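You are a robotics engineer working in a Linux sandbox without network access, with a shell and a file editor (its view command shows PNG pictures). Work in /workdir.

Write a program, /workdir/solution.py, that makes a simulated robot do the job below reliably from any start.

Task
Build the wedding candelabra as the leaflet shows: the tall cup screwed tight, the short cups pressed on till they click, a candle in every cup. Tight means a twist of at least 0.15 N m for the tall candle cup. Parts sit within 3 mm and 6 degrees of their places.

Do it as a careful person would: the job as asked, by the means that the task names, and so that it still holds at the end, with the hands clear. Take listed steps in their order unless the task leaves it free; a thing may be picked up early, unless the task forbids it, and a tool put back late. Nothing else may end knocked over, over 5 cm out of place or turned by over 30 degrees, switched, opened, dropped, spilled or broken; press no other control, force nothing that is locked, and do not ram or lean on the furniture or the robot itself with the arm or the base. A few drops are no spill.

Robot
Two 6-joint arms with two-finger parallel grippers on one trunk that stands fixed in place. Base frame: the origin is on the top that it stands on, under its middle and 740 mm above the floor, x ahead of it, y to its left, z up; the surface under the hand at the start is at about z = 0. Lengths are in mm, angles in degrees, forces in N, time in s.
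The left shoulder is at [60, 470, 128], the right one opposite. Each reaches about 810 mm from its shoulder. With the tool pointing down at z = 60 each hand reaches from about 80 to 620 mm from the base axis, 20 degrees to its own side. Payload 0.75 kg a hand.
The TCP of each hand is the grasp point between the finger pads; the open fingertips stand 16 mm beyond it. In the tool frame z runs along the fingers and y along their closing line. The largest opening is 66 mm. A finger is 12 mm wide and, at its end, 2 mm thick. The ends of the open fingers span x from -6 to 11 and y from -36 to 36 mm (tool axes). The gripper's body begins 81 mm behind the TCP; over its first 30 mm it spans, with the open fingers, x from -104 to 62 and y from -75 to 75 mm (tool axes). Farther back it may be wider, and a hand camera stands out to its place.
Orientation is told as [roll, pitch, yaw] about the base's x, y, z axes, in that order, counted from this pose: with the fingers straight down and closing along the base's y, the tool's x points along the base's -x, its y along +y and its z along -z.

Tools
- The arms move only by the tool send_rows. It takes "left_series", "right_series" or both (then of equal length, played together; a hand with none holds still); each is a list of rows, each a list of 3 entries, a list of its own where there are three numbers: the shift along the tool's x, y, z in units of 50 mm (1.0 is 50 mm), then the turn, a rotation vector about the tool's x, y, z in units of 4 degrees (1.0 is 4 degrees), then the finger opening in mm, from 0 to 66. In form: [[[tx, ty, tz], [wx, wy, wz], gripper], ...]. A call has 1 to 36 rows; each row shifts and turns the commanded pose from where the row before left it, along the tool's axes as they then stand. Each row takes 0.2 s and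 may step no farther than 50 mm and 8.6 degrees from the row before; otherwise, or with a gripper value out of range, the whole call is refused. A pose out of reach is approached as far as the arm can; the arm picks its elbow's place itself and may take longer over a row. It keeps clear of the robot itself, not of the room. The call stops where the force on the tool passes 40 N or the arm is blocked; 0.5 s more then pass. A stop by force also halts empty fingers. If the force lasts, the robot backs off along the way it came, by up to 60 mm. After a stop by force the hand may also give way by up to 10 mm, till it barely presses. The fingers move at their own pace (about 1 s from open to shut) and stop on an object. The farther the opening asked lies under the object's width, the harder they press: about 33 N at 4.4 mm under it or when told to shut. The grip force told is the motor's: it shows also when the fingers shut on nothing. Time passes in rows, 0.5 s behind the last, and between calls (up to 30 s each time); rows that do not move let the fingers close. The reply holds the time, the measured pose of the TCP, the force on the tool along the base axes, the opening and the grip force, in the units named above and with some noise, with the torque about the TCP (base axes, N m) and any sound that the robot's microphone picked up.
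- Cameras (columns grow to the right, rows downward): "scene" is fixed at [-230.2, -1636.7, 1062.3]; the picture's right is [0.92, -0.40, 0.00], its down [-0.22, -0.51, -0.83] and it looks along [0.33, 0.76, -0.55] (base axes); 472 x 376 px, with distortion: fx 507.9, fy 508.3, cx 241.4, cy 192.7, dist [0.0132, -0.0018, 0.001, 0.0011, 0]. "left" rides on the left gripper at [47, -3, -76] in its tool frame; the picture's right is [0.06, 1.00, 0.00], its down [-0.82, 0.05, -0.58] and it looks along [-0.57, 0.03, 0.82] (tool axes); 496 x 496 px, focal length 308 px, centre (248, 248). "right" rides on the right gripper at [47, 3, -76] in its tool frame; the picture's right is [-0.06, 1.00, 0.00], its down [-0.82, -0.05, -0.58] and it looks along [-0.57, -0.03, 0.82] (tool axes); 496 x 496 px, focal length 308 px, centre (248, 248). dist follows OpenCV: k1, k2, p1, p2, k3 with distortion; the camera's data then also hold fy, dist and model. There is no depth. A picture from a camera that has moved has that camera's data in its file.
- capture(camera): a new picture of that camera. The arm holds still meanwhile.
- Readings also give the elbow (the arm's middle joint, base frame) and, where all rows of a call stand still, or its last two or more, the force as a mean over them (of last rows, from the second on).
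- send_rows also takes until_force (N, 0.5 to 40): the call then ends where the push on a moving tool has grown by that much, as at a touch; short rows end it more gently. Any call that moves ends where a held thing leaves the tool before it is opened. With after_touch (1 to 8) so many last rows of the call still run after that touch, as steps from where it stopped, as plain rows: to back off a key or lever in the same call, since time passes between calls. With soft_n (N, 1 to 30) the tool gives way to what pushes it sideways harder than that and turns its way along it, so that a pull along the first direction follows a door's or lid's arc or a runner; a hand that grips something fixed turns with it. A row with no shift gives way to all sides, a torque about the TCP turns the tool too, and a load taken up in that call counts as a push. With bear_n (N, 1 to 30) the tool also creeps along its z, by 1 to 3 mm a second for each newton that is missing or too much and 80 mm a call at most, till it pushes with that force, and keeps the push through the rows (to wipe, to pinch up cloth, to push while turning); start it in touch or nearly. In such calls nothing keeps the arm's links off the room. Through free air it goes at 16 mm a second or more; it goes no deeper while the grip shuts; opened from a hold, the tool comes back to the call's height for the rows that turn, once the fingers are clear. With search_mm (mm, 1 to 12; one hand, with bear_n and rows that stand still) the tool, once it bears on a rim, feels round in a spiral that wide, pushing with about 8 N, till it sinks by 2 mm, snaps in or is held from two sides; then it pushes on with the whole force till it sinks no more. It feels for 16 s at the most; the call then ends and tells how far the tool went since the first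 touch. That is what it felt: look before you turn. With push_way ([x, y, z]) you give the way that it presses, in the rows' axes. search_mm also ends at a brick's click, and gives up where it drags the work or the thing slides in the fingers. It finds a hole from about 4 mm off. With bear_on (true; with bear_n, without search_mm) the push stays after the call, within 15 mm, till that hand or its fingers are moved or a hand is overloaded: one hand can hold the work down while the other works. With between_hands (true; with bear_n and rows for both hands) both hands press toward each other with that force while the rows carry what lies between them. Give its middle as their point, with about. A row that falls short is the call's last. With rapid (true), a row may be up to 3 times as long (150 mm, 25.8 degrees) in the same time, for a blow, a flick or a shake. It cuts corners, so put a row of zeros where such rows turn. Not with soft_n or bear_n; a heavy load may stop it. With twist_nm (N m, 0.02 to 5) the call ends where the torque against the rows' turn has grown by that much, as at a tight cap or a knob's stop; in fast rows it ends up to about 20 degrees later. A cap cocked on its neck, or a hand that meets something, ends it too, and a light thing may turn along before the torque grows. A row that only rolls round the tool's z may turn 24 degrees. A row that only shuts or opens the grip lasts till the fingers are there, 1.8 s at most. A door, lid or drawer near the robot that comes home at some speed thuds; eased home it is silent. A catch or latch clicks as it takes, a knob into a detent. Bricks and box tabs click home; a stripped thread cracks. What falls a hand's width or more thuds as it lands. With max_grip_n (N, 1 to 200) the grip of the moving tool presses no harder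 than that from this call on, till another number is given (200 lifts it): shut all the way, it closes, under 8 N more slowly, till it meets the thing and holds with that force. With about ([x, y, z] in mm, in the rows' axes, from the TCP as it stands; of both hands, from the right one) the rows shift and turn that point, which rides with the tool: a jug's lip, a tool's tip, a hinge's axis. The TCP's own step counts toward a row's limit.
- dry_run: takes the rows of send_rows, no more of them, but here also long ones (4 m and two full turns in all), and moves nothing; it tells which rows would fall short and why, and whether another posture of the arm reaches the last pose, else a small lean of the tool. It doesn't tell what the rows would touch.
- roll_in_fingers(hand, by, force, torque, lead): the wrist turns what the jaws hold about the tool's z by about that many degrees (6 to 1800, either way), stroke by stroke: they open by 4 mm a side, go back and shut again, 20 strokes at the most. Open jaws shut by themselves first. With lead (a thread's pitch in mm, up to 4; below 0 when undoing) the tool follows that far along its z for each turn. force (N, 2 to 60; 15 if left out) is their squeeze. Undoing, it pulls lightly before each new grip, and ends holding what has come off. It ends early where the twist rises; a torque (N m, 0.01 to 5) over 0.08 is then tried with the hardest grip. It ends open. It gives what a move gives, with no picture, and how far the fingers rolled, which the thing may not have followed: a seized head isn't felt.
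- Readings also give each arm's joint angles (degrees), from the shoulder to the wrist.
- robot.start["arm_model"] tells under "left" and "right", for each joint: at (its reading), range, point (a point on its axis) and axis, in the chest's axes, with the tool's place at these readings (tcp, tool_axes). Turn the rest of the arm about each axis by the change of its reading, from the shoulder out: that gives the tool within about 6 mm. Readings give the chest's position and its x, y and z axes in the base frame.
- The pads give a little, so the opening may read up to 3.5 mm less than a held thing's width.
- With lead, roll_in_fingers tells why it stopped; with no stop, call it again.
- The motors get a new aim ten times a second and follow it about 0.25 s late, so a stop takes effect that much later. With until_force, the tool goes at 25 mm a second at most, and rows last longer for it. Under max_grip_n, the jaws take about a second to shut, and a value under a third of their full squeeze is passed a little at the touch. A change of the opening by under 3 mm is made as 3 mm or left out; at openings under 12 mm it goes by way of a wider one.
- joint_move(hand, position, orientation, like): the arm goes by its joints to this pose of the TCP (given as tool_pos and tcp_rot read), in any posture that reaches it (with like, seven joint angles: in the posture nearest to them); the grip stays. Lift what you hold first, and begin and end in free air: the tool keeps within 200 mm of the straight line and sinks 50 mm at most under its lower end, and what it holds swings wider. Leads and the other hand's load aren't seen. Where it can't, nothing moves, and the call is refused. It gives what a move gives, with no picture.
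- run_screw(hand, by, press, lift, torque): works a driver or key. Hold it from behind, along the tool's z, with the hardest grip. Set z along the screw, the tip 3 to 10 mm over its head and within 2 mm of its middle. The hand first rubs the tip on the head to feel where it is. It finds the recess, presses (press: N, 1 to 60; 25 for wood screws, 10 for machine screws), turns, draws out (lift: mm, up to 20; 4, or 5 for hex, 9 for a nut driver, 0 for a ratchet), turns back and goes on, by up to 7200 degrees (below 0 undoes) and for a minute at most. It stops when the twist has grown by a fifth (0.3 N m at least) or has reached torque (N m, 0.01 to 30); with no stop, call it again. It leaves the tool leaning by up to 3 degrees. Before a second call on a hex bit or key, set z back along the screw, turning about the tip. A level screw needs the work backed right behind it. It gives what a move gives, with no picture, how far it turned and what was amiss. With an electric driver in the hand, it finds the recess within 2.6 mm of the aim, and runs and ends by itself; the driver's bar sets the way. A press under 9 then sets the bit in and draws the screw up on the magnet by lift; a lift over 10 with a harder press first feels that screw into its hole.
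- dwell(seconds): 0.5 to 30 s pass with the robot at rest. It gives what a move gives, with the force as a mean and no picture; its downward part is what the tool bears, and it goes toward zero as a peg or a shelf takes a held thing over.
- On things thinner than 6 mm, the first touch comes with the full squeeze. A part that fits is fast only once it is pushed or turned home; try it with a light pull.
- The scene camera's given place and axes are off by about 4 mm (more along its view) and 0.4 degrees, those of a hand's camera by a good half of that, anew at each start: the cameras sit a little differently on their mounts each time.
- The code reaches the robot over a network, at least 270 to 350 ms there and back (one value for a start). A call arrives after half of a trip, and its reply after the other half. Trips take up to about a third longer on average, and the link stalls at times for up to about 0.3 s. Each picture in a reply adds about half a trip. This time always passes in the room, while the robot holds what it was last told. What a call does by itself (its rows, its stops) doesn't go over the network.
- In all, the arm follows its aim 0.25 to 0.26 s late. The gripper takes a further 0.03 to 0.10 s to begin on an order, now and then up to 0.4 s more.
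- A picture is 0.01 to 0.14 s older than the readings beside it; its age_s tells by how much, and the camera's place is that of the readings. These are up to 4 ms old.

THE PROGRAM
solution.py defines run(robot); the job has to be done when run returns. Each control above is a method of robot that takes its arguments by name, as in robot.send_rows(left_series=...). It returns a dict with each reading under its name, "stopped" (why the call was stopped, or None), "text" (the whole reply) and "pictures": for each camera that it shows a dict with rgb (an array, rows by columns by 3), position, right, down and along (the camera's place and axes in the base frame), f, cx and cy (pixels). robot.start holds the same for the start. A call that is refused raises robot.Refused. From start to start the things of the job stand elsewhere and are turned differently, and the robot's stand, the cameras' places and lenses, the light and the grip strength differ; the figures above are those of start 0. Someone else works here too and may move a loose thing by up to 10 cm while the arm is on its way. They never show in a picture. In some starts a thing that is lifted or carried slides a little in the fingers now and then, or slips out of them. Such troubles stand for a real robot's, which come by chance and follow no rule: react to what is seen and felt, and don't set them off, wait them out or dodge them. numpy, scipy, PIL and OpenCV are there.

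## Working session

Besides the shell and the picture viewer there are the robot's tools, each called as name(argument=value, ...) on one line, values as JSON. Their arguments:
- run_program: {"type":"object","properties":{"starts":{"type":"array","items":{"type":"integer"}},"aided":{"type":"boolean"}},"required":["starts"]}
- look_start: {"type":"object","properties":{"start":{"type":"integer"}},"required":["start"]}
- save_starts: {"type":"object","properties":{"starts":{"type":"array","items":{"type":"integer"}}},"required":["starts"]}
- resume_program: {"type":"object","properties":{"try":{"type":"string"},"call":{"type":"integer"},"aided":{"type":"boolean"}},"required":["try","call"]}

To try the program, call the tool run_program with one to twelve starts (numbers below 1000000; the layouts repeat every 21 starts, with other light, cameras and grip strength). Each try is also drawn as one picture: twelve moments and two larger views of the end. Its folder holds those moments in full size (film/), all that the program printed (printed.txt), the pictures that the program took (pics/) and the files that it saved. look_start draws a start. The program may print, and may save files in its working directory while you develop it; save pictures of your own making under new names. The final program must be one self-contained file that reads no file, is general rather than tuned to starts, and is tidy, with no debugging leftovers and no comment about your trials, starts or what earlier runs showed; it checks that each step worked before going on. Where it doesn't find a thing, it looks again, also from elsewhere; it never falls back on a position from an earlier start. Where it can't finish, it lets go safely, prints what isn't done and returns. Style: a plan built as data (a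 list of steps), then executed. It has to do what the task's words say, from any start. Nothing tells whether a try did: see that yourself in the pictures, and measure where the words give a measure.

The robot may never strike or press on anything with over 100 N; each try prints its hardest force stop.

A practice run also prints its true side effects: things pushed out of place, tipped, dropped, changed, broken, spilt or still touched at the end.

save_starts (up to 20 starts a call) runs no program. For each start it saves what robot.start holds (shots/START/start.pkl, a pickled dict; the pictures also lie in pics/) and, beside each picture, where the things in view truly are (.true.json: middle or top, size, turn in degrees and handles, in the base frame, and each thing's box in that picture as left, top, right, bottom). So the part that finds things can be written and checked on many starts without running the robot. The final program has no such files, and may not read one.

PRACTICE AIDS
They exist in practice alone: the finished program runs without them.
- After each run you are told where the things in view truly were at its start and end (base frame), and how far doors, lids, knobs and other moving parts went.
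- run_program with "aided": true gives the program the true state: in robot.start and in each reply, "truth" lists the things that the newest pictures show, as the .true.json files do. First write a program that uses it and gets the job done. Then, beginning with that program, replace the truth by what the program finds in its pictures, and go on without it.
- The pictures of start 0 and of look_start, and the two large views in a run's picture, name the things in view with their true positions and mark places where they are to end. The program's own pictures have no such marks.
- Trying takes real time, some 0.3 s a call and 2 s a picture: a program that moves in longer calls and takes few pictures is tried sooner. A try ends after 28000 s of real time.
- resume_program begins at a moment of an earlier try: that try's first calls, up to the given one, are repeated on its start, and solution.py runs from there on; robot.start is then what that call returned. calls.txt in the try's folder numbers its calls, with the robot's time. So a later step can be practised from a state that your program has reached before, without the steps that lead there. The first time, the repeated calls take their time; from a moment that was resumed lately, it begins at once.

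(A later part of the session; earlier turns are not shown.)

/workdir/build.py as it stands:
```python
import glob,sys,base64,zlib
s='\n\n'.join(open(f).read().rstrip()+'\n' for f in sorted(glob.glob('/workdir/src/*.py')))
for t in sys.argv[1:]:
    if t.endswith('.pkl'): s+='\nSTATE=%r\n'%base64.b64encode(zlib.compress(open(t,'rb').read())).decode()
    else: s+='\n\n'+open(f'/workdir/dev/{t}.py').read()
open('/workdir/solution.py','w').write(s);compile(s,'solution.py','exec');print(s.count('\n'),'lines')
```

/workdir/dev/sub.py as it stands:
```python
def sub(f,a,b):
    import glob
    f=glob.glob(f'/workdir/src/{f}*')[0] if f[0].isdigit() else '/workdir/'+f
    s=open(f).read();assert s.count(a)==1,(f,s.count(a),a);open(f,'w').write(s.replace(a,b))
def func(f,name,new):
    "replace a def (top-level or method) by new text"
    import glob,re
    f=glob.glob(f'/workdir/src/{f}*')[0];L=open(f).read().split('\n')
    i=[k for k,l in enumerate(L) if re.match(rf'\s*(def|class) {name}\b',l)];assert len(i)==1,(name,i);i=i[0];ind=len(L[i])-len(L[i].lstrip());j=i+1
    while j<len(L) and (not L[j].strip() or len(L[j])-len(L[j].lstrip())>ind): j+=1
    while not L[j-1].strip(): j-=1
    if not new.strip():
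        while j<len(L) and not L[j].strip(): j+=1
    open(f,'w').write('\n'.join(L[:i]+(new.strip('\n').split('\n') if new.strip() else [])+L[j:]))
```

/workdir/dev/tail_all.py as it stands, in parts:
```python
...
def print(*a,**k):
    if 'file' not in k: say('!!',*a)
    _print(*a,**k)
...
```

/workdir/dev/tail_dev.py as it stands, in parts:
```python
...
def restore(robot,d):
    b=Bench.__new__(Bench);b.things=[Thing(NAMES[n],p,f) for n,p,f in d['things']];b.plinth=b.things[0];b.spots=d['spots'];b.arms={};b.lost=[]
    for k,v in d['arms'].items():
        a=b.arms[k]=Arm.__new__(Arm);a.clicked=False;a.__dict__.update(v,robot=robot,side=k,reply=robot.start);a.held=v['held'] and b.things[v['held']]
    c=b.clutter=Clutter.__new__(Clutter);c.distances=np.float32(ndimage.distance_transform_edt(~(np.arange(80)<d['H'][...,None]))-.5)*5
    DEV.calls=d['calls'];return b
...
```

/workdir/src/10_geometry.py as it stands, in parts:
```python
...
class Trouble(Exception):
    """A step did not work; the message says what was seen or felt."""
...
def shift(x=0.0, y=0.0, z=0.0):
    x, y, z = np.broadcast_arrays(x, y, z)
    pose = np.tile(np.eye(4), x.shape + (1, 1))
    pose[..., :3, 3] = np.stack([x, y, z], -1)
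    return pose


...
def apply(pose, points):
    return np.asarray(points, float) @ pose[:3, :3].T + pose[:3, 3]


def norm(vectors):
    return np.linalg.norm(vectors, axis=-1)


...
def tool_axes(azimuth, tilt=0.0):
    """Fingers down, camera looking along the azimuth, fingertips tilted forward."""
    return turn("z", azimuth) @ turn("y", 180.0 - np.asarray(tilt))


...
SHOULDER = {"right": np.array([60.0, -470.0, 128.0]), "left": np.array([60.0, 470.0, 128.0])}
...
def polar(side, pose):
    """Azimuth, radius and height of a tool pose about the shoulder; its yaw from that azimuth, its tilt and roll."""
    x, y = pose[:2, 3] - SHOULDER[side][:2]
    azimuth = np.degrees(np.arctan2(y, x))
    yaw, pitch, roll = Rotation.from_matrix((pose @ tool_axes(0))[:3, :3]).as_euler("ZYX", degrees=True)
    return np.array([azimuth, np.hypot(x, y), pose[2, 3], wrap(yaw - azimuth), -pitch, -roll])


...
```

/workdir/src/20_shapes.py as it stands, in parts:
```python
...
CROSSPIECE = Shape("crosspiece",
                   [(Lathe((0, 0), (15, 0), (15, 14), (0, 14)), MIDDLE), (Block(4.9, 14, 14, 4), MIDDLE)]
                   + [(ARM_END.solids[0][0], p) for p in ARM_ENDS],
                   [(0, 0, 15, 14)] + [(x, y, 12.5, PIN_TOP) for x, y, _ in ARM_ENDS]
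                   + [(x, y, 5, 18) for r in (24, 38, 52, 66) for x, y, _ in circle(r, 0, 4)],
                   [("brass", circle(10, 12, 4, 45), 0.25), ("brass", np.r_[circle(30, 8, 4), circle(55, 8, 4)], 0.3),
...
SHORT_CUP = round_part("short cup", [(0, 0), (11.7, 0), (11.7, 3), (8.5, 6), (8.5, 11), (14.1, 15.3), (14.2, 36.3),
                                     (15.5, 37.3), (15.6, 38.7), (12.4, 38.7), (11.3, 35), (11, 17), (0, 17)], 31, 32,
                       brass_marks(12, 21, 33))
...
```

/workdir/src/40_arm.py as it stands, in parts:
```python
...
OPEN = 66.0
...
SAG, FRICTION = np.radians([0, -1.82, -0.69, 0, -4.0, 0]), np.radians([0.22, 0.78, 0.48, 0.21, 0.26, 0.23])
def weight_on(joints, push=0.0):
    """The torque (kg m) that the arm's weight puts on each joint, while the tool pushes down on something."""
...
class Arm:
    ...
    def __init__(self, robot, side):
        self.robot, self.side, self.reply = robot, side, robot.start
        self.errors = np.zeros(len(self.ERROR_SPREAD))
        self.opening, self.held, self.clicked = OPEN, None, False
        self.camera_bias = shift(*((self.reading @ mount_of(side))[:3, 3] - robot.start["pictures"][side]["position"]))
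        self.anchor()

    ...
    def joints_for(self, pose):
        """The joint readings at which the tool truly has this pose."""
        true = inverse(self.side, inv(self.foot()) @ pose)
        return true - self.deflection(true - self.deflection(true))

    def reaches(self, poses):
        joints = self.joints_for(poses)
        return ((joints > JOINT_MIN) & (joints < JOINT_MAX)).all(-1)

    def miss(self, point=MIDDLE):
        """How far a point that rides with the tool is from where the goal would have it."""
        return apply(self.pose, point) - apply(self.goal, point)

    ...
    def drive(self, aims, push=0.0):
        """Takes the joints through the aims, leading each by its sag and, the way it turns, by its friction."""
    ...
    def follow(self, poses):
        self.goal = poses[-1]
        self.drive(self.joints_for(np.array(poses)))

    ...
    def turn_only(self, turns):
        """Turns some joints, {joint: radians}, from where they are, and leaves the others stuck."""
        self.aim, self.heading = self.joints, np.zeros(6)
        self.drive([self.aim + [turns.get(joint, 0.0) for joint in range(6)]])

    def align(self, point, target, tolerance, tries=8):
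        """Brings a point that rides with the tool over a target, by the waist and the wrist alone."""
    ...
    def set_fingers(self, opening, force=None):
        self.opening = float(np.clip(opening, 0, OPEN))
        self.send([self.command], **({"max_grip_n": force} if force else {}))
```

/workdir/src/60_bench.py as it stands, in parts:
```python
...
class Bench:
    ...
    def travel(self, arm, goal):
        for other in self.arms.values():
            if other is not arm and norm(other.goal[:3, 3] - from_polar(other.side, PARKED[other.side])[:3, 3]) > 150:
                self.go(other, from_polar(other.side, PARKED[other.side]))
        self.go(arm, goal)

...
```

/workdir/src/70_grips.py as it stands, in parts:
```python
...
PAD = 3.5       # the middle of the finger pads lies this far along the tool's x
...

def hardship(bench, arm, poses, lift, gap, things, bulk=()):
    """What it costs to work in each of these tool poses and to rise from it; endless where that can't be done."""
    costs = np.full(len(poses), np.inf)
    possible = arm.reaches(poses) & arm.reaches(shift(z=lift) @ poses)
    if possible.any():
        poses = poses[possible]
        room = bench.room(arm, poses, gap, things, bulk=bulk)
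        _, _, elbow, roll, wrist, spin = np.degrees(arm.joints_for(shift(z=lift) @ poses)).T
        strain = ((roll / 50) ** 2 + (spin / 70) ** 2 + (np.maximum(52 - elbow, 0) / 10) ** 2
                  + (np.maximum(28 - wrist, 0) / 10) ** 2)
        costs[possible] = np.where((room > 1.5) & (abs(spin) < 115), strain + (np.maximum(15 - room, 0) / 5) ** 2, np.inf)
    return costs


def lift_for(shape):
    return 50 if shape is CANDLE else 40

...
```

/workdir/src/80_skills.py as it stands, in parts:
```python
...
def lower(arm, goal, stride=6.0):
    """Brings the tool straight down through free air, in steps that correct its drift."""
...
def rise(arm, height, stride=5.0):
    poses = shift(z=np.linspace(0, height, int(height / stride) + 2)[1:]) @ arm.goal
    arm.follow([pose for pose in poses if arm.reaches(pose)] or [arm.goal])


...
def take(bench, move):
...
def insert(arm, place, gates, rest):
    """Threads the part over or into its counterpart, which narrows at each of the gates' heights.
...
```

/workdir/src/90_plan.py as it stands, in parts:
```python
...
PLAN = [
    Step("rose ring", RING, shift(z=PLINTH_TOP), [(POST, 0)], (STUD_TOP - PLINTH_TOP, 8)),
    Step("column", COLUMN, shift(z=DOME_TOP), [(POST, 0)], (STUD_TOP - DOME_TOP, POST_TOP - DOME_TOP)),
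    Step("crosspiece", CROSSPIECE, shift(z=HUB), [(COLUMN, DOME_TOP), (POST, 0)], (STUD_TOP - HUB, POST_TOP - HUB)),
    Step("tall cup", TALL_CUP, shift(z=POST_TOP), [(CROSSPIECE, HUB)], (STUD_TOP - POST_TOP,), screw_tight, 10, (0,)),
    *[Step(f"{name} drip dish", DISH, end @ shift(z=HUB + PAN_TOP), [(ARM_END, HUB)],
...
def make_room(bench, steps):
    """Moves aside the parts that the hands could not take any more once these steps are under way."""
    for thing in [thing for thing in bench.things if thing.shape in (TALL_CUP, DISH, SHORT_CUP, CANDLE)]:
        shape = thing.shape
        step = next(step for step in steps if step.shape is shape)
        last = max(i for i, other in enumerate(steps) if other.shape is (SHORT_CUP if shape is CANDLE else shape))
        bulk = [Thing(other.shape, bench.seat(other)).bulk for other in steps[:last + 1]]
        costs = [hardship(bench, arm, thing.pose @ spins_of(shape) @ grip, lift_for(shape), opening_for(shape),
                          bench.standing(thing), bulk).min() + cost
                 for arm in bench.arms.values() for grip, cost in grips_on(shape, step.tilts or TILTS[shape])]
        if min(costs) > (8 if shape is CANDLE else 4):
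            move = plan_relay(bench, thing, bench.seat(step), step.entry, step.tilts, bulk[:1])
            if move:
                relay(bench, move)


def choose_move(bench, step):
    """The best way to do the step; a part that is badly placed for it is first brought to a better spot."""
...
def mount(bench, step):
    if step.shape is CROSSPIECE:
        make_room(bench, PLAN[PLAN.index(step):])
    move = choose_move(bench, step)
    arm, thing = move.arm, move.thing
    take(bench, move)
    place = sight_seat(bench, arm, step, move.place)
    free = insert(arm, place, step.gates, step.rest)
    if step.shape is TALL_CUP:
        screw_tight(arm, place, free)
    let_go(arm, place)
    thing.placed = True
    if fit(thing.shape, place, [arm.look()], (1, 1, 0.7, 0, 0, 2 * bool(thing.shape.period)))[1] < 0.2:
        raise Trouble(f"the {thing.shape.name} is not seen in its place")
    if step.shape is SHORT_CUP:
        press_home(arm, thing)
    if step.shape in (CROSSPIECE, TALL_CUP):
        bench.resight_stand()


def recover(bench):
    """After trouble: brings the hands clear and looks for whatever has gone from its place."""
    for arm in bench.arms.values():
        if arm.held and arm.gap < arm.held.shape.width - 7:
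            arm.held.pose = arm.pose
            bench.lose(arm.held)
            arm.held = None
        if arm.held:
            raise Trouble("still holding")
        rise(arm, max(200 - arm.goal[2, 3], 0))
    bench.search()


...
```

```bash
cd /workdir; grep -n "STEP\|>>\|!!" runs/017_start3/log.txt | head -40; awk '/>> press_home/{c++} c==2' runs/017_start3/log.txt | head -30 | cut -c1-150;  awk '/>> press_home/{c++} c==3' runs/017_start3/log.txt | head -38 | cut -c1-150
```

```text
1:STEP 8 far short cup clock 1151.2
2:>> take short cup right [  88.7 -208.7    0.0] [ 83.8 266.4  32.0   6.2   0.0  -0.0] -> [ 40.2 477.3 148.0   2.5   0.0  -0.0] cost 2.5
18:>> sight_seat 
37:>> insert short cup [ 422.3 -164.5  115.9] held [ 2.2 -0.1 30.8  0.2 -1.4  0.5]
51:>> let_go short cup off [0.3 0.1 2.3]
57:>> press_home 
82:STEP 9 left short cup clock 1245.6
83:>> take short cup right [ 364.0 -368.0    0.0] [ 18.6 324.2  32.0   1.4   0.0  -0.0] -> [ 54.7 476.9 148.0  -2.1   0.0  -0.0] cost 2.3
100:>> sight_seat 
118:>> insert short cup [333.5 -83.5 115.4] held [ 3.4 -0.1 30.8  0.1 -0.8 -0.1]
142:>> let_go short cup off [-0.2 -0.2  2.9]
148:>> press_home 
173:STEP 10 right short cup clock 1336.4
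174:>> take short cup right [ 482.5 -206.7   -0.0] [ 32.3 499.5  33.2  57.7  20.0   0.0] -> [ 37.7 358.3 149.2   5.0  20.0  -0.0] cost 4.8
190:>> sight_seat 
208:>> insert short cup [ 341.2 -253.6  115.8] held [14.7 -0.4 29.0  0.9 19.1 -0.6]
230:>> let_go short cup off [0.6 0.1 2.4]
236:>> press_home 
267:!! right short cup: the short cup does not click
268:>> recover 
271:>> take short cup right [286.0 144.7   0.0] [ 69.8 658.0  33.8   0.2  30.0   0.0] -> [ 71.8 514.7  33.8  -1.8  30.0  -0.0] cost 5.4
287:>> set_down 
301:>> let_go short cup off [ 3.0 -0.1  0.8]
305:>> take short cup right [220.0  16.0   0.0] [ 71.8 515.1  32.6  -1.8  10.0  -0.0] -> [ 37.7 358.4 148.6   5.0  10.0   0.0] cost 4.6
319:>> sight_seat 
337:>> insert short cup [ 340.1 -254.0  115.6] held [ 9.7  0.1 29.8 -0.1  9.6  0.0]
352:>> let_go short cup off [ 0.4 -0.3  2.8]
358:>> press_home 
380:STEP 11 near short cup clock 1544.6
381:!! near short cup: no hand can bring a short cup to its place
382:>> recover 
385:!! near short cup: no hand can bring a short cup to its place
386:>> recover 
389:!! near short cup: no hand can bring a short cup to its place
390:>> recover 
393:!! near short cup: no hand can bring a short cup to its place
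394:>> recover 
399:    say('STEP',i,step.name,'clock',max(a.reply['clock'] for a in b.arms.values()));carry_out(b,step);save(b,str(i))
>> press_home 
#711 r n1 at [333.0 -80.2 193.6] miss [-0.7  1.9  2.4] F [-6.7 -0.5 -2.8] S-1.6 gap 0.0  
#712 r n1 at [334.9 -82.3 185.6] miss [-0.2 -0.3 -0.1] F [ 8.4 -0.7  2.7] S1.4 gap 0.0  
#713 r n1 at [335.0 -82.4 180.8] miss [-0.2 -0.4  0.6] F [ 9.5 -0.1  3.0] S1.6 gap 0.0  
#714 r n1 at [335.0 -82.9 174.4] miss [-0.6 -0.7 -0.2] F [9.0 0.3 1.5] S0.3 gap 0.0  
#715 r n1 at [335.0 -82.8 170.1] miss [-0.5 -0.7  0.9] F [8.7 0.4 1.8] S0.7 gap 0.0  
#716 r n1 at [333.2 -81.4 169.0] miss [-0.4  1.7 -0.2] F [6.2 0.1 1.5] S0.7 gap 0.0  
#717 r n1 at [335.0 -81.9 168.8] miss [ 0.2 -0.1 -0.4] F [7.4 0.5 2.0] S1.0 gap 0.0  
#718 r n1 at [336.2 -83.1 166.9] miss [-0.0 -1.8  1.7] F [1.0 0.8 1.9] S1.7 gap 0.0  
#719 r n1 at [335.1 -82.8 164.5] miss [-0.5 -0.7  2.4] F [ 2.3 -0.7  2.8] S2.3 gap 0.0  
#720 r n1 at [334.8 -81.9 162.5] miss [0.1 0.0 3.4] F [1.7 0.1 2.4] S2.0 gap 0.0  
#721 r n1 at [334.3 -81.9 159.5] miss [-0.2  0.4  3.4] F [ 2.4 -0.4  2.9] S2.5 gap 0.0  
#722 r n1 at [334.4 -82.1 156.2] miss [-0.3  0.2  3.1] F [2.3 0.4 2.8] S2.4 gap 0.0  
#723 r n1 at [334.7 -81.8 154.9] miss [0.2 0.2 4.8] F [ 2.0 -0.1  4.0] S3.6 gap 0.0  
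#724 r n1 at [335.1 -81.5 154.4] miss [ 0.6 -0.0  7.3] F [ 4.8 -0.1 13.0] S12.2 gap 0.0  
#725 r n1 at [335.1 -81.6 154.4] miss [ 0.6 -0.1  7.2] F [2.2 0.4 9.7] S9.9 gap 0.0  
#726 r n1 at [334.8 -82.1 154.4] miss [-0.0 -0.1  7.3] F [1.2 0.1 9.3] S9.4 gap 0.0  
#727 r n1 at [334.8 -82.1 154.4] miss [-0.1 -0.1  7.3] F [-2.6  0.2  7.3] S7.8 gap 0.0  
#728 r n1 at [334.7 -82.2 154.4] miss [-0.2 -0.1  7.3] F [ 1.0  0.1 10.6] S10.8 gap 0.0  
#729 r n1 at [334.5 -82.3 154.2] miss [-0.4  0.0  7.1] F [-1.9  0.1 10.8] S11.3 gap 0.0  
#730 r n1 at [334.6 -82.1 153.2] miss [-0.1  0.1  6.1] F [ 6.0 -0.1 18.7] S18.1 gap 0.0  
     heard: snap
#731 r n1 at [334.6 -82.2 153.4] miss [-0.2  0.0  6.2] F [ 5.8 -0.5  5.4] S4.6 gap 0.0  
#732 r n10 at [334.1 -82.8 199.5] miss [-0.8  0.1  1.1] F [-6.5  0.1 -4.1] S-2.8 gap 0.0  
== state 9 at call 732
STEP 10 right short cup clock 1336.4
>> take short cup right [ 482.5 -206.7   -0.0] [ 32.3 499.5  33.2  57.7  20.0   0.0] -> [ 37.7 358.3 149.2   5.0  20.0  -0.0] cost 4.8
#733 r n21 at [ 482.7 -206.0   77.9] miss [-0.9 -2.4  3.0] F [0.6 0.3 1.8] S1.6 gap 0.0  
#734 r n1 at [ 483.4 -206.4   76.7] miss [-0.4 -3.1  1.8] F [ 0.6 -0.3  2.0] S1.8 gap 42.6  
#735 look ('candle cup', [486.0, -206.0, 20.0], -70.0, 0) ('drip dish', [424.0, -164.0, 118.0], -1.0, 0) ('candle cup', [424.0, -164.0, 136.0], -103.0
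>> press_home 
#779 r n1 at [ 346.6 -252.0  191.7] miss [ 0.2 -1.8 -0.7] F [ 1.0  0.5 -3.8] S-3.6 gap 0.0  
#780 r n1 at [ 343.3 -254.4  185.9] miss [ 1.3 -1.8 -0.8] F [ 4.3 -0.1  1.3] S0.2 gap 0.0  
#781 r n1 at [ 341.5 -253.9  180.5] miss [ 0.1 -0.3 -0.6] F [ 0.5 -0.9  1.7] S1.6 gap 0.0  
#782 r n1 at [ 341.1 -253.7  175.5] miss [-0.1  0.0  0.0] F [1.5 0.0 3.0] S2.4 gap 0.0  
#783 r n1 at [ 341.1 -254.0  170.6] miss [-0.2 -0.1  0.7] F [-0.1  0.7  2.5] S2.1 gap 0.0  
#784 r n1 at [ 341.2 -254.0  166.2] miss [-0.1 -0.2  0.3] F [ 1.1 -0.5  3.1] S2.5 gap 0.0  
#785 r n1 at [ 340.0 -253.7  162.9] miss [-1.0  0.8  0.0] F [0.8 0.6 2.3] S1.8 gap 0.0  
#786 r n1 at [ 340.6 -253.6  160.8] miss [-0.4  0.5  0.9] F [-0.1 -0.1  2.7] S2.3 gap 0.0  
#787 r n1 at [ 341.2 -253.5  159.2] miss [0.1 0.2 2.3] F [-0.4  0.2  5.9] S5.6 gap 0.0  
#788 r n1 at [ 342.1 -252.9  158.0] miss [1.2 0.1 4.2] F [ 1.0 -0.4  8.8] S8.0 gap 0.0  
#789 r n1 at [ 342.0 -253.1  156.3] miss [ 1.0 -0.0  5.5] F [ 1.0 -1.1 10.6] S9.9 gap 0.0  
#790 r n1 at [ 341.4 -253.9  155.8] miss [ 0.0 -0.3  4.9] F [2.4 0.1 6.0] S6.3 gap 0.0  
#791 r n1 at [ 341.3 -254.1  155.7] miss [-0.2 -0.4  4.8] F [ 2.3  0.1 10.7] S10.4 gap 0.0  
#792 r n1 at [ 341.3 -254.2  155.6] miss [-0.2 -0.4  4.7] F [2.1 0.7 9.1] S9.4 gap 0.0  
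#793 r n1 at [ 341.2 -254.3  155.4] miss [-0.4 -0.5  4.5] F [ 0.8  0.6 10.0] S10.4 gap 0.0  
#794 r n1 at [ 341.1 -254.2  155.2] miss [-0.4 -0.3  4.3] F [ 0.3 -0.2 12.4] S12.7 gap 0.0  
#795 r n1 at [ 341.1 -254.3  155.1] miss [-0.5 -0.4  4.2] F [ 1.5  1.0 18.1] S17.4 gap 0.0  
#796 r n1 at [ 341.0 -254.4  154.9] miss [-0.6 -0.4  4.0] F [ 0.4 -0.1 13.9] S14.3 gap 0.0  
#797 r n1 at [ 340.9 -254.4  154.8] miss [-0.7 -0.3  3.9] F [ 2.0  0.2 19.6] S18.8 gap 0.0  
#798 r n1 at [ 340.8 -254.4  154.7] miss [-0.7 -0.3  3.8] F [ 1.0 -0.3 19.6] S19.8 gap 0.0  
#799 r n1 at [ 340.8 -254.5  154.5] miss [-0.8 -0.4  3.6] F [ 3.6  0.0 24.2] S23.2 gap 0.0  
#800 r n1 at [ 340.7 -254.5  154.4] miss [-0.9 -0.3  3.5] F [ 1.9  0.3 25.3] S24.4 gap 0.0  
#801 r n1 at [ 340.8 -254.5  154.3] miss [-0.8 -0.4  3.4] F [ 0.3  0.3 26.4] S26.1 gap 0.0  
#802 r n1 at [ 340.7 -254.4  154.2] miss [-0.8 -0.2  3.3] F [ 2.7 -0.2 32.2] S31.2 gap 0.0  
#803 r n1 at [ 340.7 -254.4  154.1] miss [-0.8 -0.2  3.2] F [ 3.1 -0.5 33.3] S32.6 gap 0.0  
#804 r n1 at [ 340.6 -254.4  154.1] miss [-0.9 -0.2  3.2] F [ 1.0 -0.4 33.2] S33.0 gap 0.0  
#805 r n1 at [ 340.6 -254.5  154.0] miss [-1.0 -0.2  3.2] F [ 0.4  0.4 32.4] S32.1 gap 0.0  
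#806 r n1 at [ 340.6 -254.5  154.0] miss [-1.0 -0.2  3.2] F [ 1.1 -0.8 36.4] S36.0 gap 0.0  
#807 r n1 at [ 340.7 -254.5  154.4] miss [-0.9 -0.3  3.5] F [-1.0 -1.9  2.3] S1.9 gap 0.0  
#808 r n10 at [ 339.0 -254.8  198.3] miss [-1.6  0.8 -1.1] F [ 0.2 -0.2 -4.5] S-4.2 gap 0.0  
!! right short cup: the short cup does not click
>> recover 
#809 r n1 at [ 339.0 -254.8  199.4] miss [-1.6  0.8 -0.6] F [-0.3  0.6 -3.8] S-3.4 gap 0.0  
#810 l n1 at [351.5 522.1 281.2] miss [-3.8  0.8  1.2] F [-0.1 -0.5  0.4] S0.5 gap 62.5  
>> take short cup right [286.0 144.7   0.0] [ 69.8 658.0  33.8   0.2  30.0   0.0] -> [ 71.8 514.7  33.8  -1.8  30.0  -0.0] cost 5.4
#811 r n31 at [285.4 148.1  82.0] miss [-0.0  1.7  6.5] F [0.1 0.6 1.5] S1.5 gap 0.0  
#812 r n1 at [285.3 147.3  79.5] miss [-0.8  1.5  4.0] F [-0.1  0.1  0.9] S0.7 gap 43.1  
```

```bash
cd /workdir; python3 - <<'E'
import sys;sys.path.insert(0,'/workdir/dev')
from sub import *
func('70','hardship','''
def hardship(bench, arm, poses, lift, gap, things, bulk=()):
    """What it costs to work in each of these tool poses and to rise from it; endless where that can't be done."""
    costs = np.full(len(poses), np.inf)
    possible = arm.reaches(poses) & arm.reaches(shift(z=lift) @ poses) & arm.clears_foot(poses)
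    if possible.any():
        poses = poses[possible]
        room = bench.room(arm, poses, gap, things, bulk=bulk)
        _, _, elbow, roll, wrist, spin = np.degrees(arm.joints_for(shift(z=lift) @ poses)).T
        strain = ((roll / 50) ** 2 + (spin / 70) ** 2 + (np.maximum(52 - elbow, 0) / 10) ** 2
                  + (np.maximum(28 - wrist, 0) / 10) ** 2)
        for failed in arm.failed:
            strain += 6 * (norm((poses - failed)[:, :3] @ (50, 50, 50, 1)) < 25)
        costs[possible] = np.where((room > 1.5) & (abs(spin) < 115), strain + (np.maximum(15 - room, 0) / 5) ** 2, np.inf)
    return costs
''')
sub('40','''    def miss(self''','''    def clears_foot(self, poses):
        """Whether the hand stays off the arm's own foot; upright and unturned it can come nearest."""
        tilt, spin = np.degrees(np.arccos(-poses[..., 2, 2].clip(-1, 1))), np.degrees(self.joints_for(poses)[..., 5])
        nearest = np.minimum(145 + abs(spin) + 4 * tilt, 188 + tilt)
        return (poses[..., 2, 3] > 110) | (norm(poses[..., :2, 3] - SHOULDER[self.side][:2]) > nearest)

    def miss(self''')
sub('40',"self.opening, self.held, self.clicked = OPEN, None, False","self.opening, self.held, self.clicked, self.failed = OPEN, None, False, []")
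func('80','press_home','''
def press_home(bench, cup):
    """Pushes the cup straight down with the shut fingers in its mouth, harder and harder, till it clicks."""
    arm, tips = bench.arms["right"], np.array([PAD - 1.5, 0, 6])
    mouth = shift(*apply(cup.pose, (0, 0, cup.shape.height)))
    goals = mouth @ tool_axes(polar(arm.side, mouth)[0], np.arange(4, 20, 2)) @ shift(*-tips)
    goal = goals[arm.reaches(shift(z=32) @ goals).argmax()]
    arm.set_fingers(0)
    bench.travel(arm, shift(z=28) @ goal)
    lower(arm, shift(z=9) @ goal)
    free = arm.support
    arm.align(tips, cup.xy, 0.6)
    for depth in range(-5, 30, 3):
        arm.follow([shift(z=-depth) @ goal])
        if arm.support > free + 6:
            break
    for _ in range(3):
        arm.aim = arm.joints
        arm.heading = np.sign(SAG * (weight_on(arm.aim, 1.0) - weight_on(arm.aim)))
        for push in range(6, 60, 3):
            if arm.clicked or arm.support > free + 30:
                break
            arm.drive([arm.aim], push)
        arm.turn_only({})
    arm.goal = arm.pose
    rise(arm, 45)
    if not arm.clicked:
        raise Trouble(f"the {cup.shape.name} does not click")
''')
sub('90','''    free = insert(arm, place, step.gates, step.rest)
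''','''    arm.clicked = False
    free = insert(arm, place, step.gates, step.rest)
''')
sub('90','''    if step.shape is SHORT_CUP:
        press_home(arm, thing)''','''    if step.shape is SHORT_CUP and not arm.clicked:
        press_home(bench, thing)''')
sub('90','''        if arm.held:
            raise Trouble("still holding")
        rise(arm, max(200 - arm.goal[2, 3], 0))''','''        rise(arm, max(200 - arm.goal[2, 3], 0))''')
sub('90','''    if step.shape is CROSSPIECE:
        make_room(bench, PLAN[PLAN.index(step):])
    move = choose_move(bench, step)
    arm, thing = move.arm, move.thing
    take(bench, move)
''','''    for arm in bench.arms.values():
        if arm.held:
            raise Trouble("still holding")
    if step.shape is CROSSPIECE:
        make_room(bench, PLAN[PLAN.index(step):])
    move = choose_move(bench, step)
    arm, thing = move.arm, move.thing
    take(bench, move)
''')
sub('dev/tail_dev.py',"a.clicked=False;","a.clicked=False;a.failed=[];")
E
cat > dev/dig.py <<'E'
import sys,glob,re,os
for d in sorted(glob.glob(f'/workdir/runs/{sys.argv[1]}_start*'),key=lambda s:int(s.split('start')[1])):
    f=d+'/log.txt'
    if not os.path.exists(f): print(d,'no log');continue
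    L=open(f).read().split('\n');st=[l for l in L if l.startswith('== state')]
    print('--',os.path.basename(d),[l for l in L if l.startswith('survey')][:1],st[-1:] ,'takes',sum(l.startswith('>> take') for l in L))
    last=None
    for i,l in enumerate(L):
        if l.startswith('!!') or re.match(r'\w*(Error|Trouble|Refused)',l.split('.')[-1] if ':' in l and l.startswith(('solution','__main__')) else l) or ('heard' in l and 'snap' not in l):
            if l!=last: print('   ',i+1,l.strip()[:200])
            last=l
E
python3 build.py tail_dev tail_all
```

```text
1644 lines
```

run_program(starts=[0,1,2,3,4,5,6,7], aided=true)

```text
start 0: the program ran to its end; ended at 1802 s after 1065 calls; force stops 0; side effects: none; picture: runs/019_start0/film.png
truly, at the start (base frame, mm): marble plinth middle [360.0, -330.0, 58.0], turned -90.0 degrees; rose ring middle [455.0, -515.0, 19.0], turned -90.0 degrees; candelabra column middle [386.0, -714.0, 28.0], turned -175.0 degrees; candelabra crosspiece middle [266.0, -525.0, 18.0], turned -42.0 degrees; drip dish middle [326.0, -215.0, 7.0], turned -122.0 degrees; drip dish middle [236.0, -39.0, 7.0], turned 98.0 degrees; drip dish middle [335.0, -96.0, 7.0], turned -129.0 degrees; drip dish middle [187.0, -331.0, 7.0], turned 112.0 degrees; dinner candle middle [445.0, -205.0, 63.0], turned -90.0 degrees; dinner candle middle [445.0, -155.0, 63.0], turned -90.0 degrees; dinner candle middle [445.0, -105.0, 63.0], turned -90.0 degrees; dinner candle middle [445.0, -55.0, 63.0], turned -90.0 degrees; dinner candle middle [445.0, -5.0, 63.0], turned -90.0 degrees; tall candle cup middle [72.0, -632.0, 30.0], turned 158.0 degrees; short candle cup middle [136.0, -176.0, 20.0], turned -161.0 degrees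; short candle cup middle [483.0, -268.0, 20.0], turned -6.0 degrees
truly, at the end (base frame, mm): marble plinth middle [360.0, -330.0, 58.0], turned -93.0 degrees; rose ring middle [362.0, -330.0, 43.0], turned -92.0 degrees; candelabra column middle [361.0, -330.0, 62.0], turned -127.0 degrees; candelabra crosspiece middle [361.0, -330.0, 108.0], turned -3.0 degrees; drip dish middle [446.0, -333.0, 118.0], turned -166.0 degrees; drip dish middle [276.0, -325.0, 118.0], turned 85.0 degrees; drip dish middle [357.0, -414.0, 118.0], turned -132.0 degrees; drip dish middle [364.0, -244.0, 118.0], turned 99.0 degrees; dinner candle middle [276.0, -325.0, 189.0], turned 178.0 degrees; dinner candle middle [356.0, -414.0, 189.0], turned -163.0 degrees; dinner candle middle [360.0, -330.0, 198.0], turned -142.0 degrees; dinner candle middle [445.0, -333.0, 189.0], turned -152.0 degrees; dinner candle middle [364.0, -244.0, 189.0], turned -104.0 degrees; tall candle cup middle [360.0, -330.0, 135.0], turned -117.0 degrees; short candle cup middle [357.0, -414.0, 136.0], turned 125.0 degrees; short candle cup middle [276.0, -326.0, 136.0], turned -34.0 degrees

start 1: the program ran to its end; ended at 2435 s after 1448 calls; force stops 0; side effects: none; picture: runs/019_start1/film.png
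truly, at the start (base frame, mm): marble plinth middle [368.0, -121.0, 58.0], turned -86.0 degrees; rose ring middle [455.0, -315.0, 19.0], turned -90.0 degrees; candelabra column middle [280.0, -503.0, 28.0], turned 173.0 degrees; candelabra crosspiece middle [264.0, -326.0, 18.0], turned -52.0 degrees; drip dish middle [227.0, 62.0, 7.0], turned -94.0 degrees; drip dish middle [108.0, 58.0, 7.0], turned -57.0 degrees; drip dish middle [579.0, 132.0, 7.0], turned -54.0 degrees; drip dish middle [270.0, 145.0, 7.0], turned 107.0 degrees; dinner candle middle [408.0, 5.0, 63.0], turned -97.0 degrees; dinner candle middle [414.0, 55.0, 63.0], turned -97.0 degrees; dinner candle middle [420.0, 104.0, 63.0], turned -97.0 degrees; dinner candle middle [426.0, 154.0, 63.0], turned -97.0 degrees; dinner candle middle [432.0, 204.0, 63.0], turned -97.0 degrees; tall candle cup middle [488.0, -128.0, 30.0], turned 10.0 degrees; short candle cup middle [327.0, 0.0, 20.0], turned -76.0 degrees; short candle cup middle [260.0, -94.0, 20.0], turned 63.0 degrees
truly, at the end (base frame, mm): marble plinth middle [367.0, -123.0, 58.0], turned -88.0 degrees; rose ring middle [368.0, -123.0, 43.0], turned -89.0 degrees; candelabra column middle [367.0, -123.0, 62.0], turned -107.0 degrees; candelabra crosspiece middle [367.0, -123.0, 108.0], turned 2.0 degrees; drip dish middle [451.0, -119.0, 118.0], turned -123.0 degrees; drip dish middle [282.0, -127.0, 118.0], turned -32.0 degrees; drip dish middle [370.0, -208.0, 118.0], turned 91.0 degrees; dinner candle middle [282.0, -126.0, 189.0], turned -83.0 degrees; dinner candle middle [366.0, -123.0, 198.0], turned -108.0 degrees; dinner candle middle [363.0, -38.0, 189.0], turned -105.0 degrees; dinner candle middle [452.0, -119.0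, 189.0], turned -133.0 degrees; dinner candle middle [371.0, -208.0, 189.0], turned -134.0 degrees; tall candle cup middle [367.0, -123.0, 135.0], turned -25.0 degrees; short candle cup middle [452.0, -119.0, 136.0], turned -96.0 degrees; short candle cup middle [370.0, -208.0, 136.0], turned 139.0 degrees; short candle cup middle [282.0, -126.0, 136.0], turned 158.0 degrees
far drip dish: the fingers do not shut on the drip dish

start 2: the program ran to its end; ended at 856 s after 418 calls; force stops 0; side effects: none; picture: runs/019_start2/film.png
truly, at the start (base frame, mm): marble plinth middle [361.0, -117.0, 58.0], turned -91.0 degrees; rose ring middle [447.0, -305.0, 19.0], turned -90.0 degrees; candelabra column middle [420.0, -439.0, 28.0], turned 94.0 degrees; candelabra crosspiece middle [234.0, -333.0, 18.0], turned -14.0 degrees; drip dish middle [143.0, -21.0, 7.0], turned -138.0 degrees; drip dish middle [162.0, 118.0, 7.0], turned -74.0 degrees; drip dish middle [230.0, -125.0, 7.0], turned -10.0 degrees; drip dish middle [358.0, 191.0, 7.0], turned -90.0 degrees; dinner candle middle [476.0, -3.0, 63.0], turned -90.0 degrees; dinner candle middle [476.0, 47.0, 63.0], turned -90.0 degrees; dinner candle middle [476.0, 97.0, 63.0], turned -90.0 degrees; dinner candle middle [475.0, 147.0, 63.0], turned -90.0 degrees; dinner candle middle [475.0, 197.0, 63.0], turned -90.0 degrees; tall candle cup middle [338.0, -531.0, 30.0], turned 150.0 degrees; short candle cup middle [215.0, -53.0, 20.0], turned -179.0 degrees; short candle cup middle [489.0, -147.0, 20.0], turned -26.0 degrees
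truly, at the end (base frame, mm): marble plinth middle [363.0, -115.0, 58.0], turned -91.0 degrees; rose ring middle [364.0, -114.0, 43.0], turned -92.0 degrees; candelabra column middle [364.0, -115.0, 62.0], turned 150.0 degrees; candelabra crosspiece middle [363.0, -115.0, 108.0], turned -1.0 degrees; drip dish middle [143.0, -21.0, 7.0], turned -138.0 degrees; drip dish middle [162.0, 118.0, 7.0], turned -74.0 degrees; drip dish middle [416.0, -418.0, 7.0], turned -39.0 degrees; drip dish middle [358.0, 191.0, 7.0], turned -90.0 degrees; dinner candle middle [476.0, -3.0, 63.0], turned -90.0 degrees; dinner candle middle [476.0, 47.0, 63.0], turned -90.0 degrees; dinner candle middle [476.0, 97.0, 63.0], turned -90.0 degrees; dinner candle middle [475.0, 147.0, 63.0], turned -90.0 degrees; dinner candle middle [475.0, 197.0, 63.0], turned -90.0 degrees; tall candle cup middle [363.0, -115.0, 138.0], turned -2.0 degrees; short candle cup middle [215.0, -53.0, 20.0], turned -179.0 degrees; short candle cup middle [297.0, -442.0, 20.0], turned -58.0 degrees
EXC Refused('66.1 is not a number from 0 to 66')

start 3: the program ran to its end; ended at 1870 s after 1139 calls; force stops 0; side effects: none; picture: runs/019_start3/film.png
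truly, at the start (base frame, mm): marble plinth middle [339.0, -169.0, 58.0], turned -85.0 degrees; rose ring middle [455.0, -365.0, 19.0], turned -90.0 degrees; candelabra column middle [441.0, -568.0, 28.0], turned 160.0 degrees; candelabra crosspiece middle [256.0, -388.0, 18.0], turned -32.0 degrees; drip dish middle [112.0, -135.0, 7.0], turned 36.0 degrees; drip dish middle [217.0, 73.0, 7.0], turned -164.0 degrees; drip dish middle [281.0, -37.0, 7.0], turned -80.0 degrees; drip dish middle [548.0, 99.0, 7.0], turned -76.0 degrees; dinner candle middle [421.0, -38.0, 63.0], turned -74.0 degrees; dinner candle middle [407.0, 10.0, 63.0], turned -74.0 degrees; dinner candle middle [393.0, 58.0, 63.0], turned -74.0 degrees; dinner candle middle [379.0, 106.0, 63.0], turned -74.0 degrees; dinner candle middle [365.0, 154.0, 63.0], turned -74.0 degrees; tall candle cup middle [180.0, -574.0, 30.0], turned 151.0 degrees; short candle cup middle [91.0, -210.0, 20.0], turned -56.0 degrees; short candle cup middle [486.0, -206.0, 20.0], turned -70.0 degrees
truly, at the end (base frame, mm): marble plinth middle [338.0, -170.0, 58.0], turned -88.0 degrees; rose ring middle [339.0, -169.0, 43.0], turned -89.0 degrees; candelabra column middle [338.0, -169.0, 62.0], turned -108.0 degrees; candelabra crosspiece middle [338.0, -170.0, 108.0], turned 2.0 degrees; drip dish middle [335.0, -85.0, 118.0], turned 5.0 degrees; drip dish middle [424.0, -166.0, 118.0], turned 152.0 degrees; drip dish middle [342.0, -254.0, 118.0], turned -39.0 degrees; drip dish middle [254.0, -173.0, 118.0], turned -93.0 degrees; dinner candle middle [423.0, -167.0, 189.0], turned -152.0 degrees; dinner candle middle [335.0, -85.0, 189.0], turned -92.0 degrees; dinner candle middle [338.0, -170.0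, 198.0], turned -73.0 degrees; dinner candle middle [341.0, -254.0, 189.0], turned -93.0 degrees; dinner candle middle [254.0, -173.0, 189.0], turned -72.0 degrees; tall candle cup middle [338.0, -170.0, 135.0], turned -156.0 degrees; short candle cup middle [423.0, -166.0, 136.0], turned -104.0 degrees; short candle cup middle [342.0, -255.0, 136.0], turned -118.0 degrees
far drip dish: the drip dish is not where it was

start 4: the program ran to its end; ended at 444 s after 284 calls; force stops 0; side effects: cb column is still touched; picture: runs/019_start4/film.png
truly, at the start (base frame, mm): marble plinth middle [360.0, -130.0, 58.0], turned -90.0 degrees; rose ring middle [455.0, -315.0, 19.0], turned -90.0 degrees; candelabra column middle [397.0, -509.0, 28.0], turned -35.0 degrees; candelabra crosspiece middle [276.0, -319.0, 18.0], turned -33.0 degrees; drip dish middle [324.0, -1.0, 7.0], turned 52.0 degrees; drip dish middle [209.0, -90.0, 7.0], turned -21.0 degrees; drip dish middle [558.0, 169.0, 7.0], turned 0.0 degrees; drip dish middle [144.0, 127.0, 7.0], turned 85.0 degrees; dinner candle middle [431.0, -3.0, 63.0], turned -88.0 degrees; dinner candle middle [430.0, 47.0, 63.0], turned -88.0 degrees; dinner candle middle [428.0, 97.0, 63.0], turned -88.0 degrees; dinner candle middle [427.0, 147.0, 63.0], turned -88.0 degrees; dinner candle middle [425.0, 197.0, 63.0], turned -88.0 degrees; tall candle cup middle [193.0, -541.0, 30.0], turned 100.0 degrees; short candle cup middle [136.0, -29.0, 20.0], turned 95.0 degrees; short candle cup middle [474.0, -158.0, 20.0], turned -59.0 degrees
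truly, at the end (base frame, mm): marble plinth middle [360.0, -133.0, 58.0], turned -90.0 degrees; rose ring middle [359.0, -131.0, 43.0], turned -92.0 degrees; candelabra column middle [363.0, -126.0, 193.0], turned 33.0 degrees; candelabra crosspiece middle [276.0, -319.0, 18.0], turned -33.0 degrees; drip dish middle [324.0, -1.0, 7.0], turned 52.0 degrees; drip dish middle [209.0, -90.0, 7.0], turned -21.0 degrees; drip dish middle [558.0, 169.0, 7.0], turned 0.0 degrees; drip dish middle [144.0, 127.0, 7.0], turned 85.0 degrees; dinner candle middle [431.0, -3.0, 63.0], turned -88.0 degrees; dinner candle middle [430.0, 47.0, 63.0], turned -88.0 degrees; dinner candle middle [428.0, 97.0, 63.0], turned -88.0 degrees; dinner candle middle [427.0, 147.0, 63.0], turned -88.0 degrees; dinner candle middle [425.0, 197.0, 63.0], turned -88.0 degrees; tall candle cup middle [193.0, -541.0, 30.0], turned 100.0 degrees; short candle cup middle [136.0, -29.0, 20.0], turned 95.0 degrees; short candle cup middle [474.0, -158.0, 20.0], turned -59.0 degrees
column: the column sticks 58 mm above its place
column: still holding
column: still holding
column: still holding
EXC Trouble('the column cannot be put in its place')

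start 5: the program ran to its end; ended at 936 s after 493 calls; force stops 0; side effects: none; picture: runs/019_start5/film.png
truly, at the start (base frame, mm): marble plinth middle [343.0, -123.0, 58.0], turned -86.0 degrees; rose ring middle [455.0, -315.0, 19.0], turned -90.0 degrees; candelabra column middle [285.0, -523.0, 28.0], turned -119.0 degrees; candelabra crosspiece middle [264.0, -318.0, 18.0], turned -40.0 degrees; drip dish middle [140.0, 128.0, 7.0], turned 138.0 degrees; drip dish middle [209.0, 1.0, 7.0], turned -85.0 degrees; drip dish middle [574.0, 180.0, 7.0], turned -55.0 degrees; drip dish middle [465.0, -91.0, 7.0], turned -30.0 degrees; dinner candle middle [442.0, 18.0, 63.0], turned -81.0 degrees; dinner candle middle [434.0, 67.0, 63.0], turned -81.0 degrees; dinner candle middle [426.0, 117.0, 63.0], turned -81.0 degrees; dinner candle middle [417.0, 166.0, 63.0], turned -81.0 degrees; dinner candle middle [409.0, 215.0, 63.0], turned -81.0 degrees; tall candle cup middle [352.0, -488.0, 30.0], turned -82.0 degrees; short candle cup middle [446.0, -163.0, 20.0], turned -169.0 degrees; short candle cup middle [238.0, -72.0, 20.0], turned 103.0 degrees
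truly, at the end (base frame, mm): marble plinth middle [344.0, -122.0, 58.0], turned -87.0 degrees; rose ring middle [346.0, -122.0, 43.0], turned -86.0 degrees; candelabra column middle [344.0, -123.0, 62.0], turned -86.0 degrees; candelabra crosspiece middle [345.0, -122.0, 108.0], turned 3.0 degrees; drip dish middle [140.0, 128.0, 7.0], turned 138.0 degrees; drip dish middle [209.0, 1.0, 7.0], turned -85.0 degrees; drip dish middle [574.0, 180.0, 7.0], turned -55.0 degrees; drip dish middle [459.0, -471.0, 7.0], turned -78.0 degrees; dinner candle middle [442.0, 18.0, 63.0], turned -81.0 degrees; dinner candle middle [434.0, 67.0, 63.0], turned -81.0 degrees; dinner candle middle [426.0, 117.0, 63.0], turned -81.0 degrees; dinner candle middle [417.0, 166.0, 63.0], turned -81.0 degrees; dinner candle middle [409.0, 215.0, 63.0], turned -81.0 degrees; tall candle cup middle [344.0, -122.0, 137.0], turned -60.0 degrees; short candle cup middle [173.0, -178.0, 20.0], turned -109.0 degrees; short candle cup middle [124.0, -299.0, 20.0], turned 176.0 degrees
tall cup: the right arm stopped short: out of reach
tall cup: still holding
tall cup: still holding
tall cup: still holding
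EXC Trouble('the tall cup cannot be put in its place')

start 6: the program ran to its end; ended at 903 s after 422 calls; force stops 0; side effects: none; picture: runs/019_start6/film.png
truly, at the start (base frame, mm): marble plinth middle [360.0, -230.0, 58.0], turned -90.0 degrees; rose ring middle [455.0, -415.0, 19.0], turned -90.0 degrees; candelabra column middle [123.0, -624.0, 28.0], turned 73.0 degrees; candelabra crosspiece middle [282.0, -418.0, 18.0], turned -47.0 degrees; drip dish middle [200.0, 119.0, 7.0], turned 92.0 degrees; drip dish middle [231.0, -94.0, 7.0], turned 17.0 degrees; drip dish middle [332.0, 50.0, 7.0], turned -136.0 degrees; dinner candle middle [476.0, -110.0, 63.0], turned -75.0 degrees; dinner candle middle [463.0, -62.0, 63.0], turned -75.0 degrees; dinner candle middle [451.0, -13.0, 63.0], turned -75.0 degrees; dinner candle middle [438.0, 35.0, 63.0], turned -75.0 degrees; dinner candle middle [425.0, 83.0, 63.0], turned -75.0 degrees; tall candle cup middle [384.0, -628.0, 30.0], turned -67.0 degrees; short candle cup middle [511.0, -535.0, 20.0], turned -153.0 degrees; short candle cup middle [203.0, 4.0, 20.0], turned -79.0 degrees; short candle cup middle [341.0, -111.0, 20.0], turned -104.0 degrees
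truly, at the end (base frame, mm): marble plinth middle [359.0, -229.0, 58.0], turned -91.0 degrees; rose ring middle [360.0, -229.0, 43.0], turned -90.0 degrees; candelabra column middle [360.0, -228.0, 62.0], turned -168.0 degrees; candelabra crosspiece middle [359.0, -229.0, 108.0], turned -1.0 degrees; drip dish middle [411.0, -541.0, 7.0], turned -168.0 degrees; drip dish middle [200.0, 119.0, 7.0], turned 92.0 degrees; drip dish middle [231.0, -94.0, 7.0], turned 17.0 degrees; drip dish middle [332.0, 50.0, 7.0], turned -136.0 degrees; dinner candle middle [476.0, -110.0, 63.0], turned -75.0 degrees; dinner candle middle [463.0, -62.0, 63.0], turned -75.0 degrees; dinner candle middle [451.0, -13.0, 63.0], turned -75.0 degrees; dinner candle middle [438.0, 35.0, 63.0], turned -75.0 degrees; dinner candle middle [425.0, 83.0, 63.0], turned -75.0 degrees; tall candle cup middle [359.0, -229.0, 135.0], turned -27.0 degrees; short candle cup middle [511.0, -535.0, 20.0], turned -153.0 degrees; short candle cup middle [203.0, 4.0, 20.0], turned -79.0 degrees
EXC Refused('66.1 is not a number from 0 to 66')

start 7: the program ran to its end; ended at 928 s after 483 calls; force stops 0; side effects: none; picture: runs/019_start7/film.png
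truly, at the start (base frame, mm): marble plinth middle [354.0, -316.0, 58.0], turned -93.0 degrees; rose ring middle [455.0, -515.0, 19.0], turned -90.0 degrees; candelabra column middle [175.0, -707.0, 28.0], turned -132.0 degrees; candelabra crosspiece middle [278.0, -538.0, 18.0], turned -64.0 degrees; drip dish middle [255.0, -171.0, 7.0], turned -10.0 degrees; drip dish middle [258.0, -24.0, 7.0], turned 98.0 degrees; drip dish middle [102.0, -201.0, 7.0], turned -68.0 degrees; drip dish middle [41.0, -109.0, 7.0], turned 171.0 degrees; dinner candle middle [468.0, -182.0, 63.0], turned -80.0 degrees; dinner candle middle [459.0, -132.0, 63.0], turned -80.0 degrees; dinner candle middle [450.0, -83.0, 63.0], turned -80.0 degrees; dinner candle middle [441.0, -34.0, 63.0], turned -80.0 degrees; dinner candle middle [433.0, 15.0, 63.0], turned -80.0 degrees; tall candle cup middle [521.0, -651.0, 30.0], turned -31.0 degrees; short candle cup middle [154.0, -349.0, 20.0], turned -20.0 degrees; short candle cup middle [227.0, -272.0, 20.0], turned 74.0 degrees
truly, at the end (base frame, mm): marble plinth middle [373.0, -329.0, 58.0], turned -106.0 degrees; rose ring middle [374.0, -328.0, 43.0], turned -107.0 degrees; candelabra column middle [373.0, -329.0, 62.0], turned -65.0 degrees; candelabra crosspiece middle [373.0, -329.0, 108.0], turned -16.0 degrees; drip dish middle [255.0, -171.0, 7.0], turned -10.0 degrees; drip dish middle [258.0, -24.0, 7.0], turned 98.0 degrees; drip dish middle [102.0, -201.0, 7.0], turned -68.0 degrees; drip dish middle [41.0, -109.0, 7.0], turned 171.0 degrees; dinner candle middle [468.0, -182.0, 63.0], turned -80.0 degrees; dinner candle middle [459.0, -132.0, 63.0], turned -80.0 degrees; dinner candle middle [450.0, -83.0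, 63.0], turned -80.0 degrees; dinner candle middle [441.0, -34.0, 63.0], turned -80.0 degrees; dinner candle middle [433.0, 15.0, 63.0], turned -80.0 degrees; tall candle cup middle [373.0, -329.0, 135.0], turned -21.0 degrees; short candle cup middle [154.0, -349.0, 20.0], turned -20.0 degrees; short candle cup middle [385.0, -556.0, 20.0], turned 4.0 degrees
tall cup: the tall cup does not get tight
tall cup: no hand can bring a tall cup to its place
tall cup: no hand can bring a tall cup to its place
tall cup: no hand can bring a tall cup to its place
EXC Trouble('the tall cup cannot be put in its place')
```

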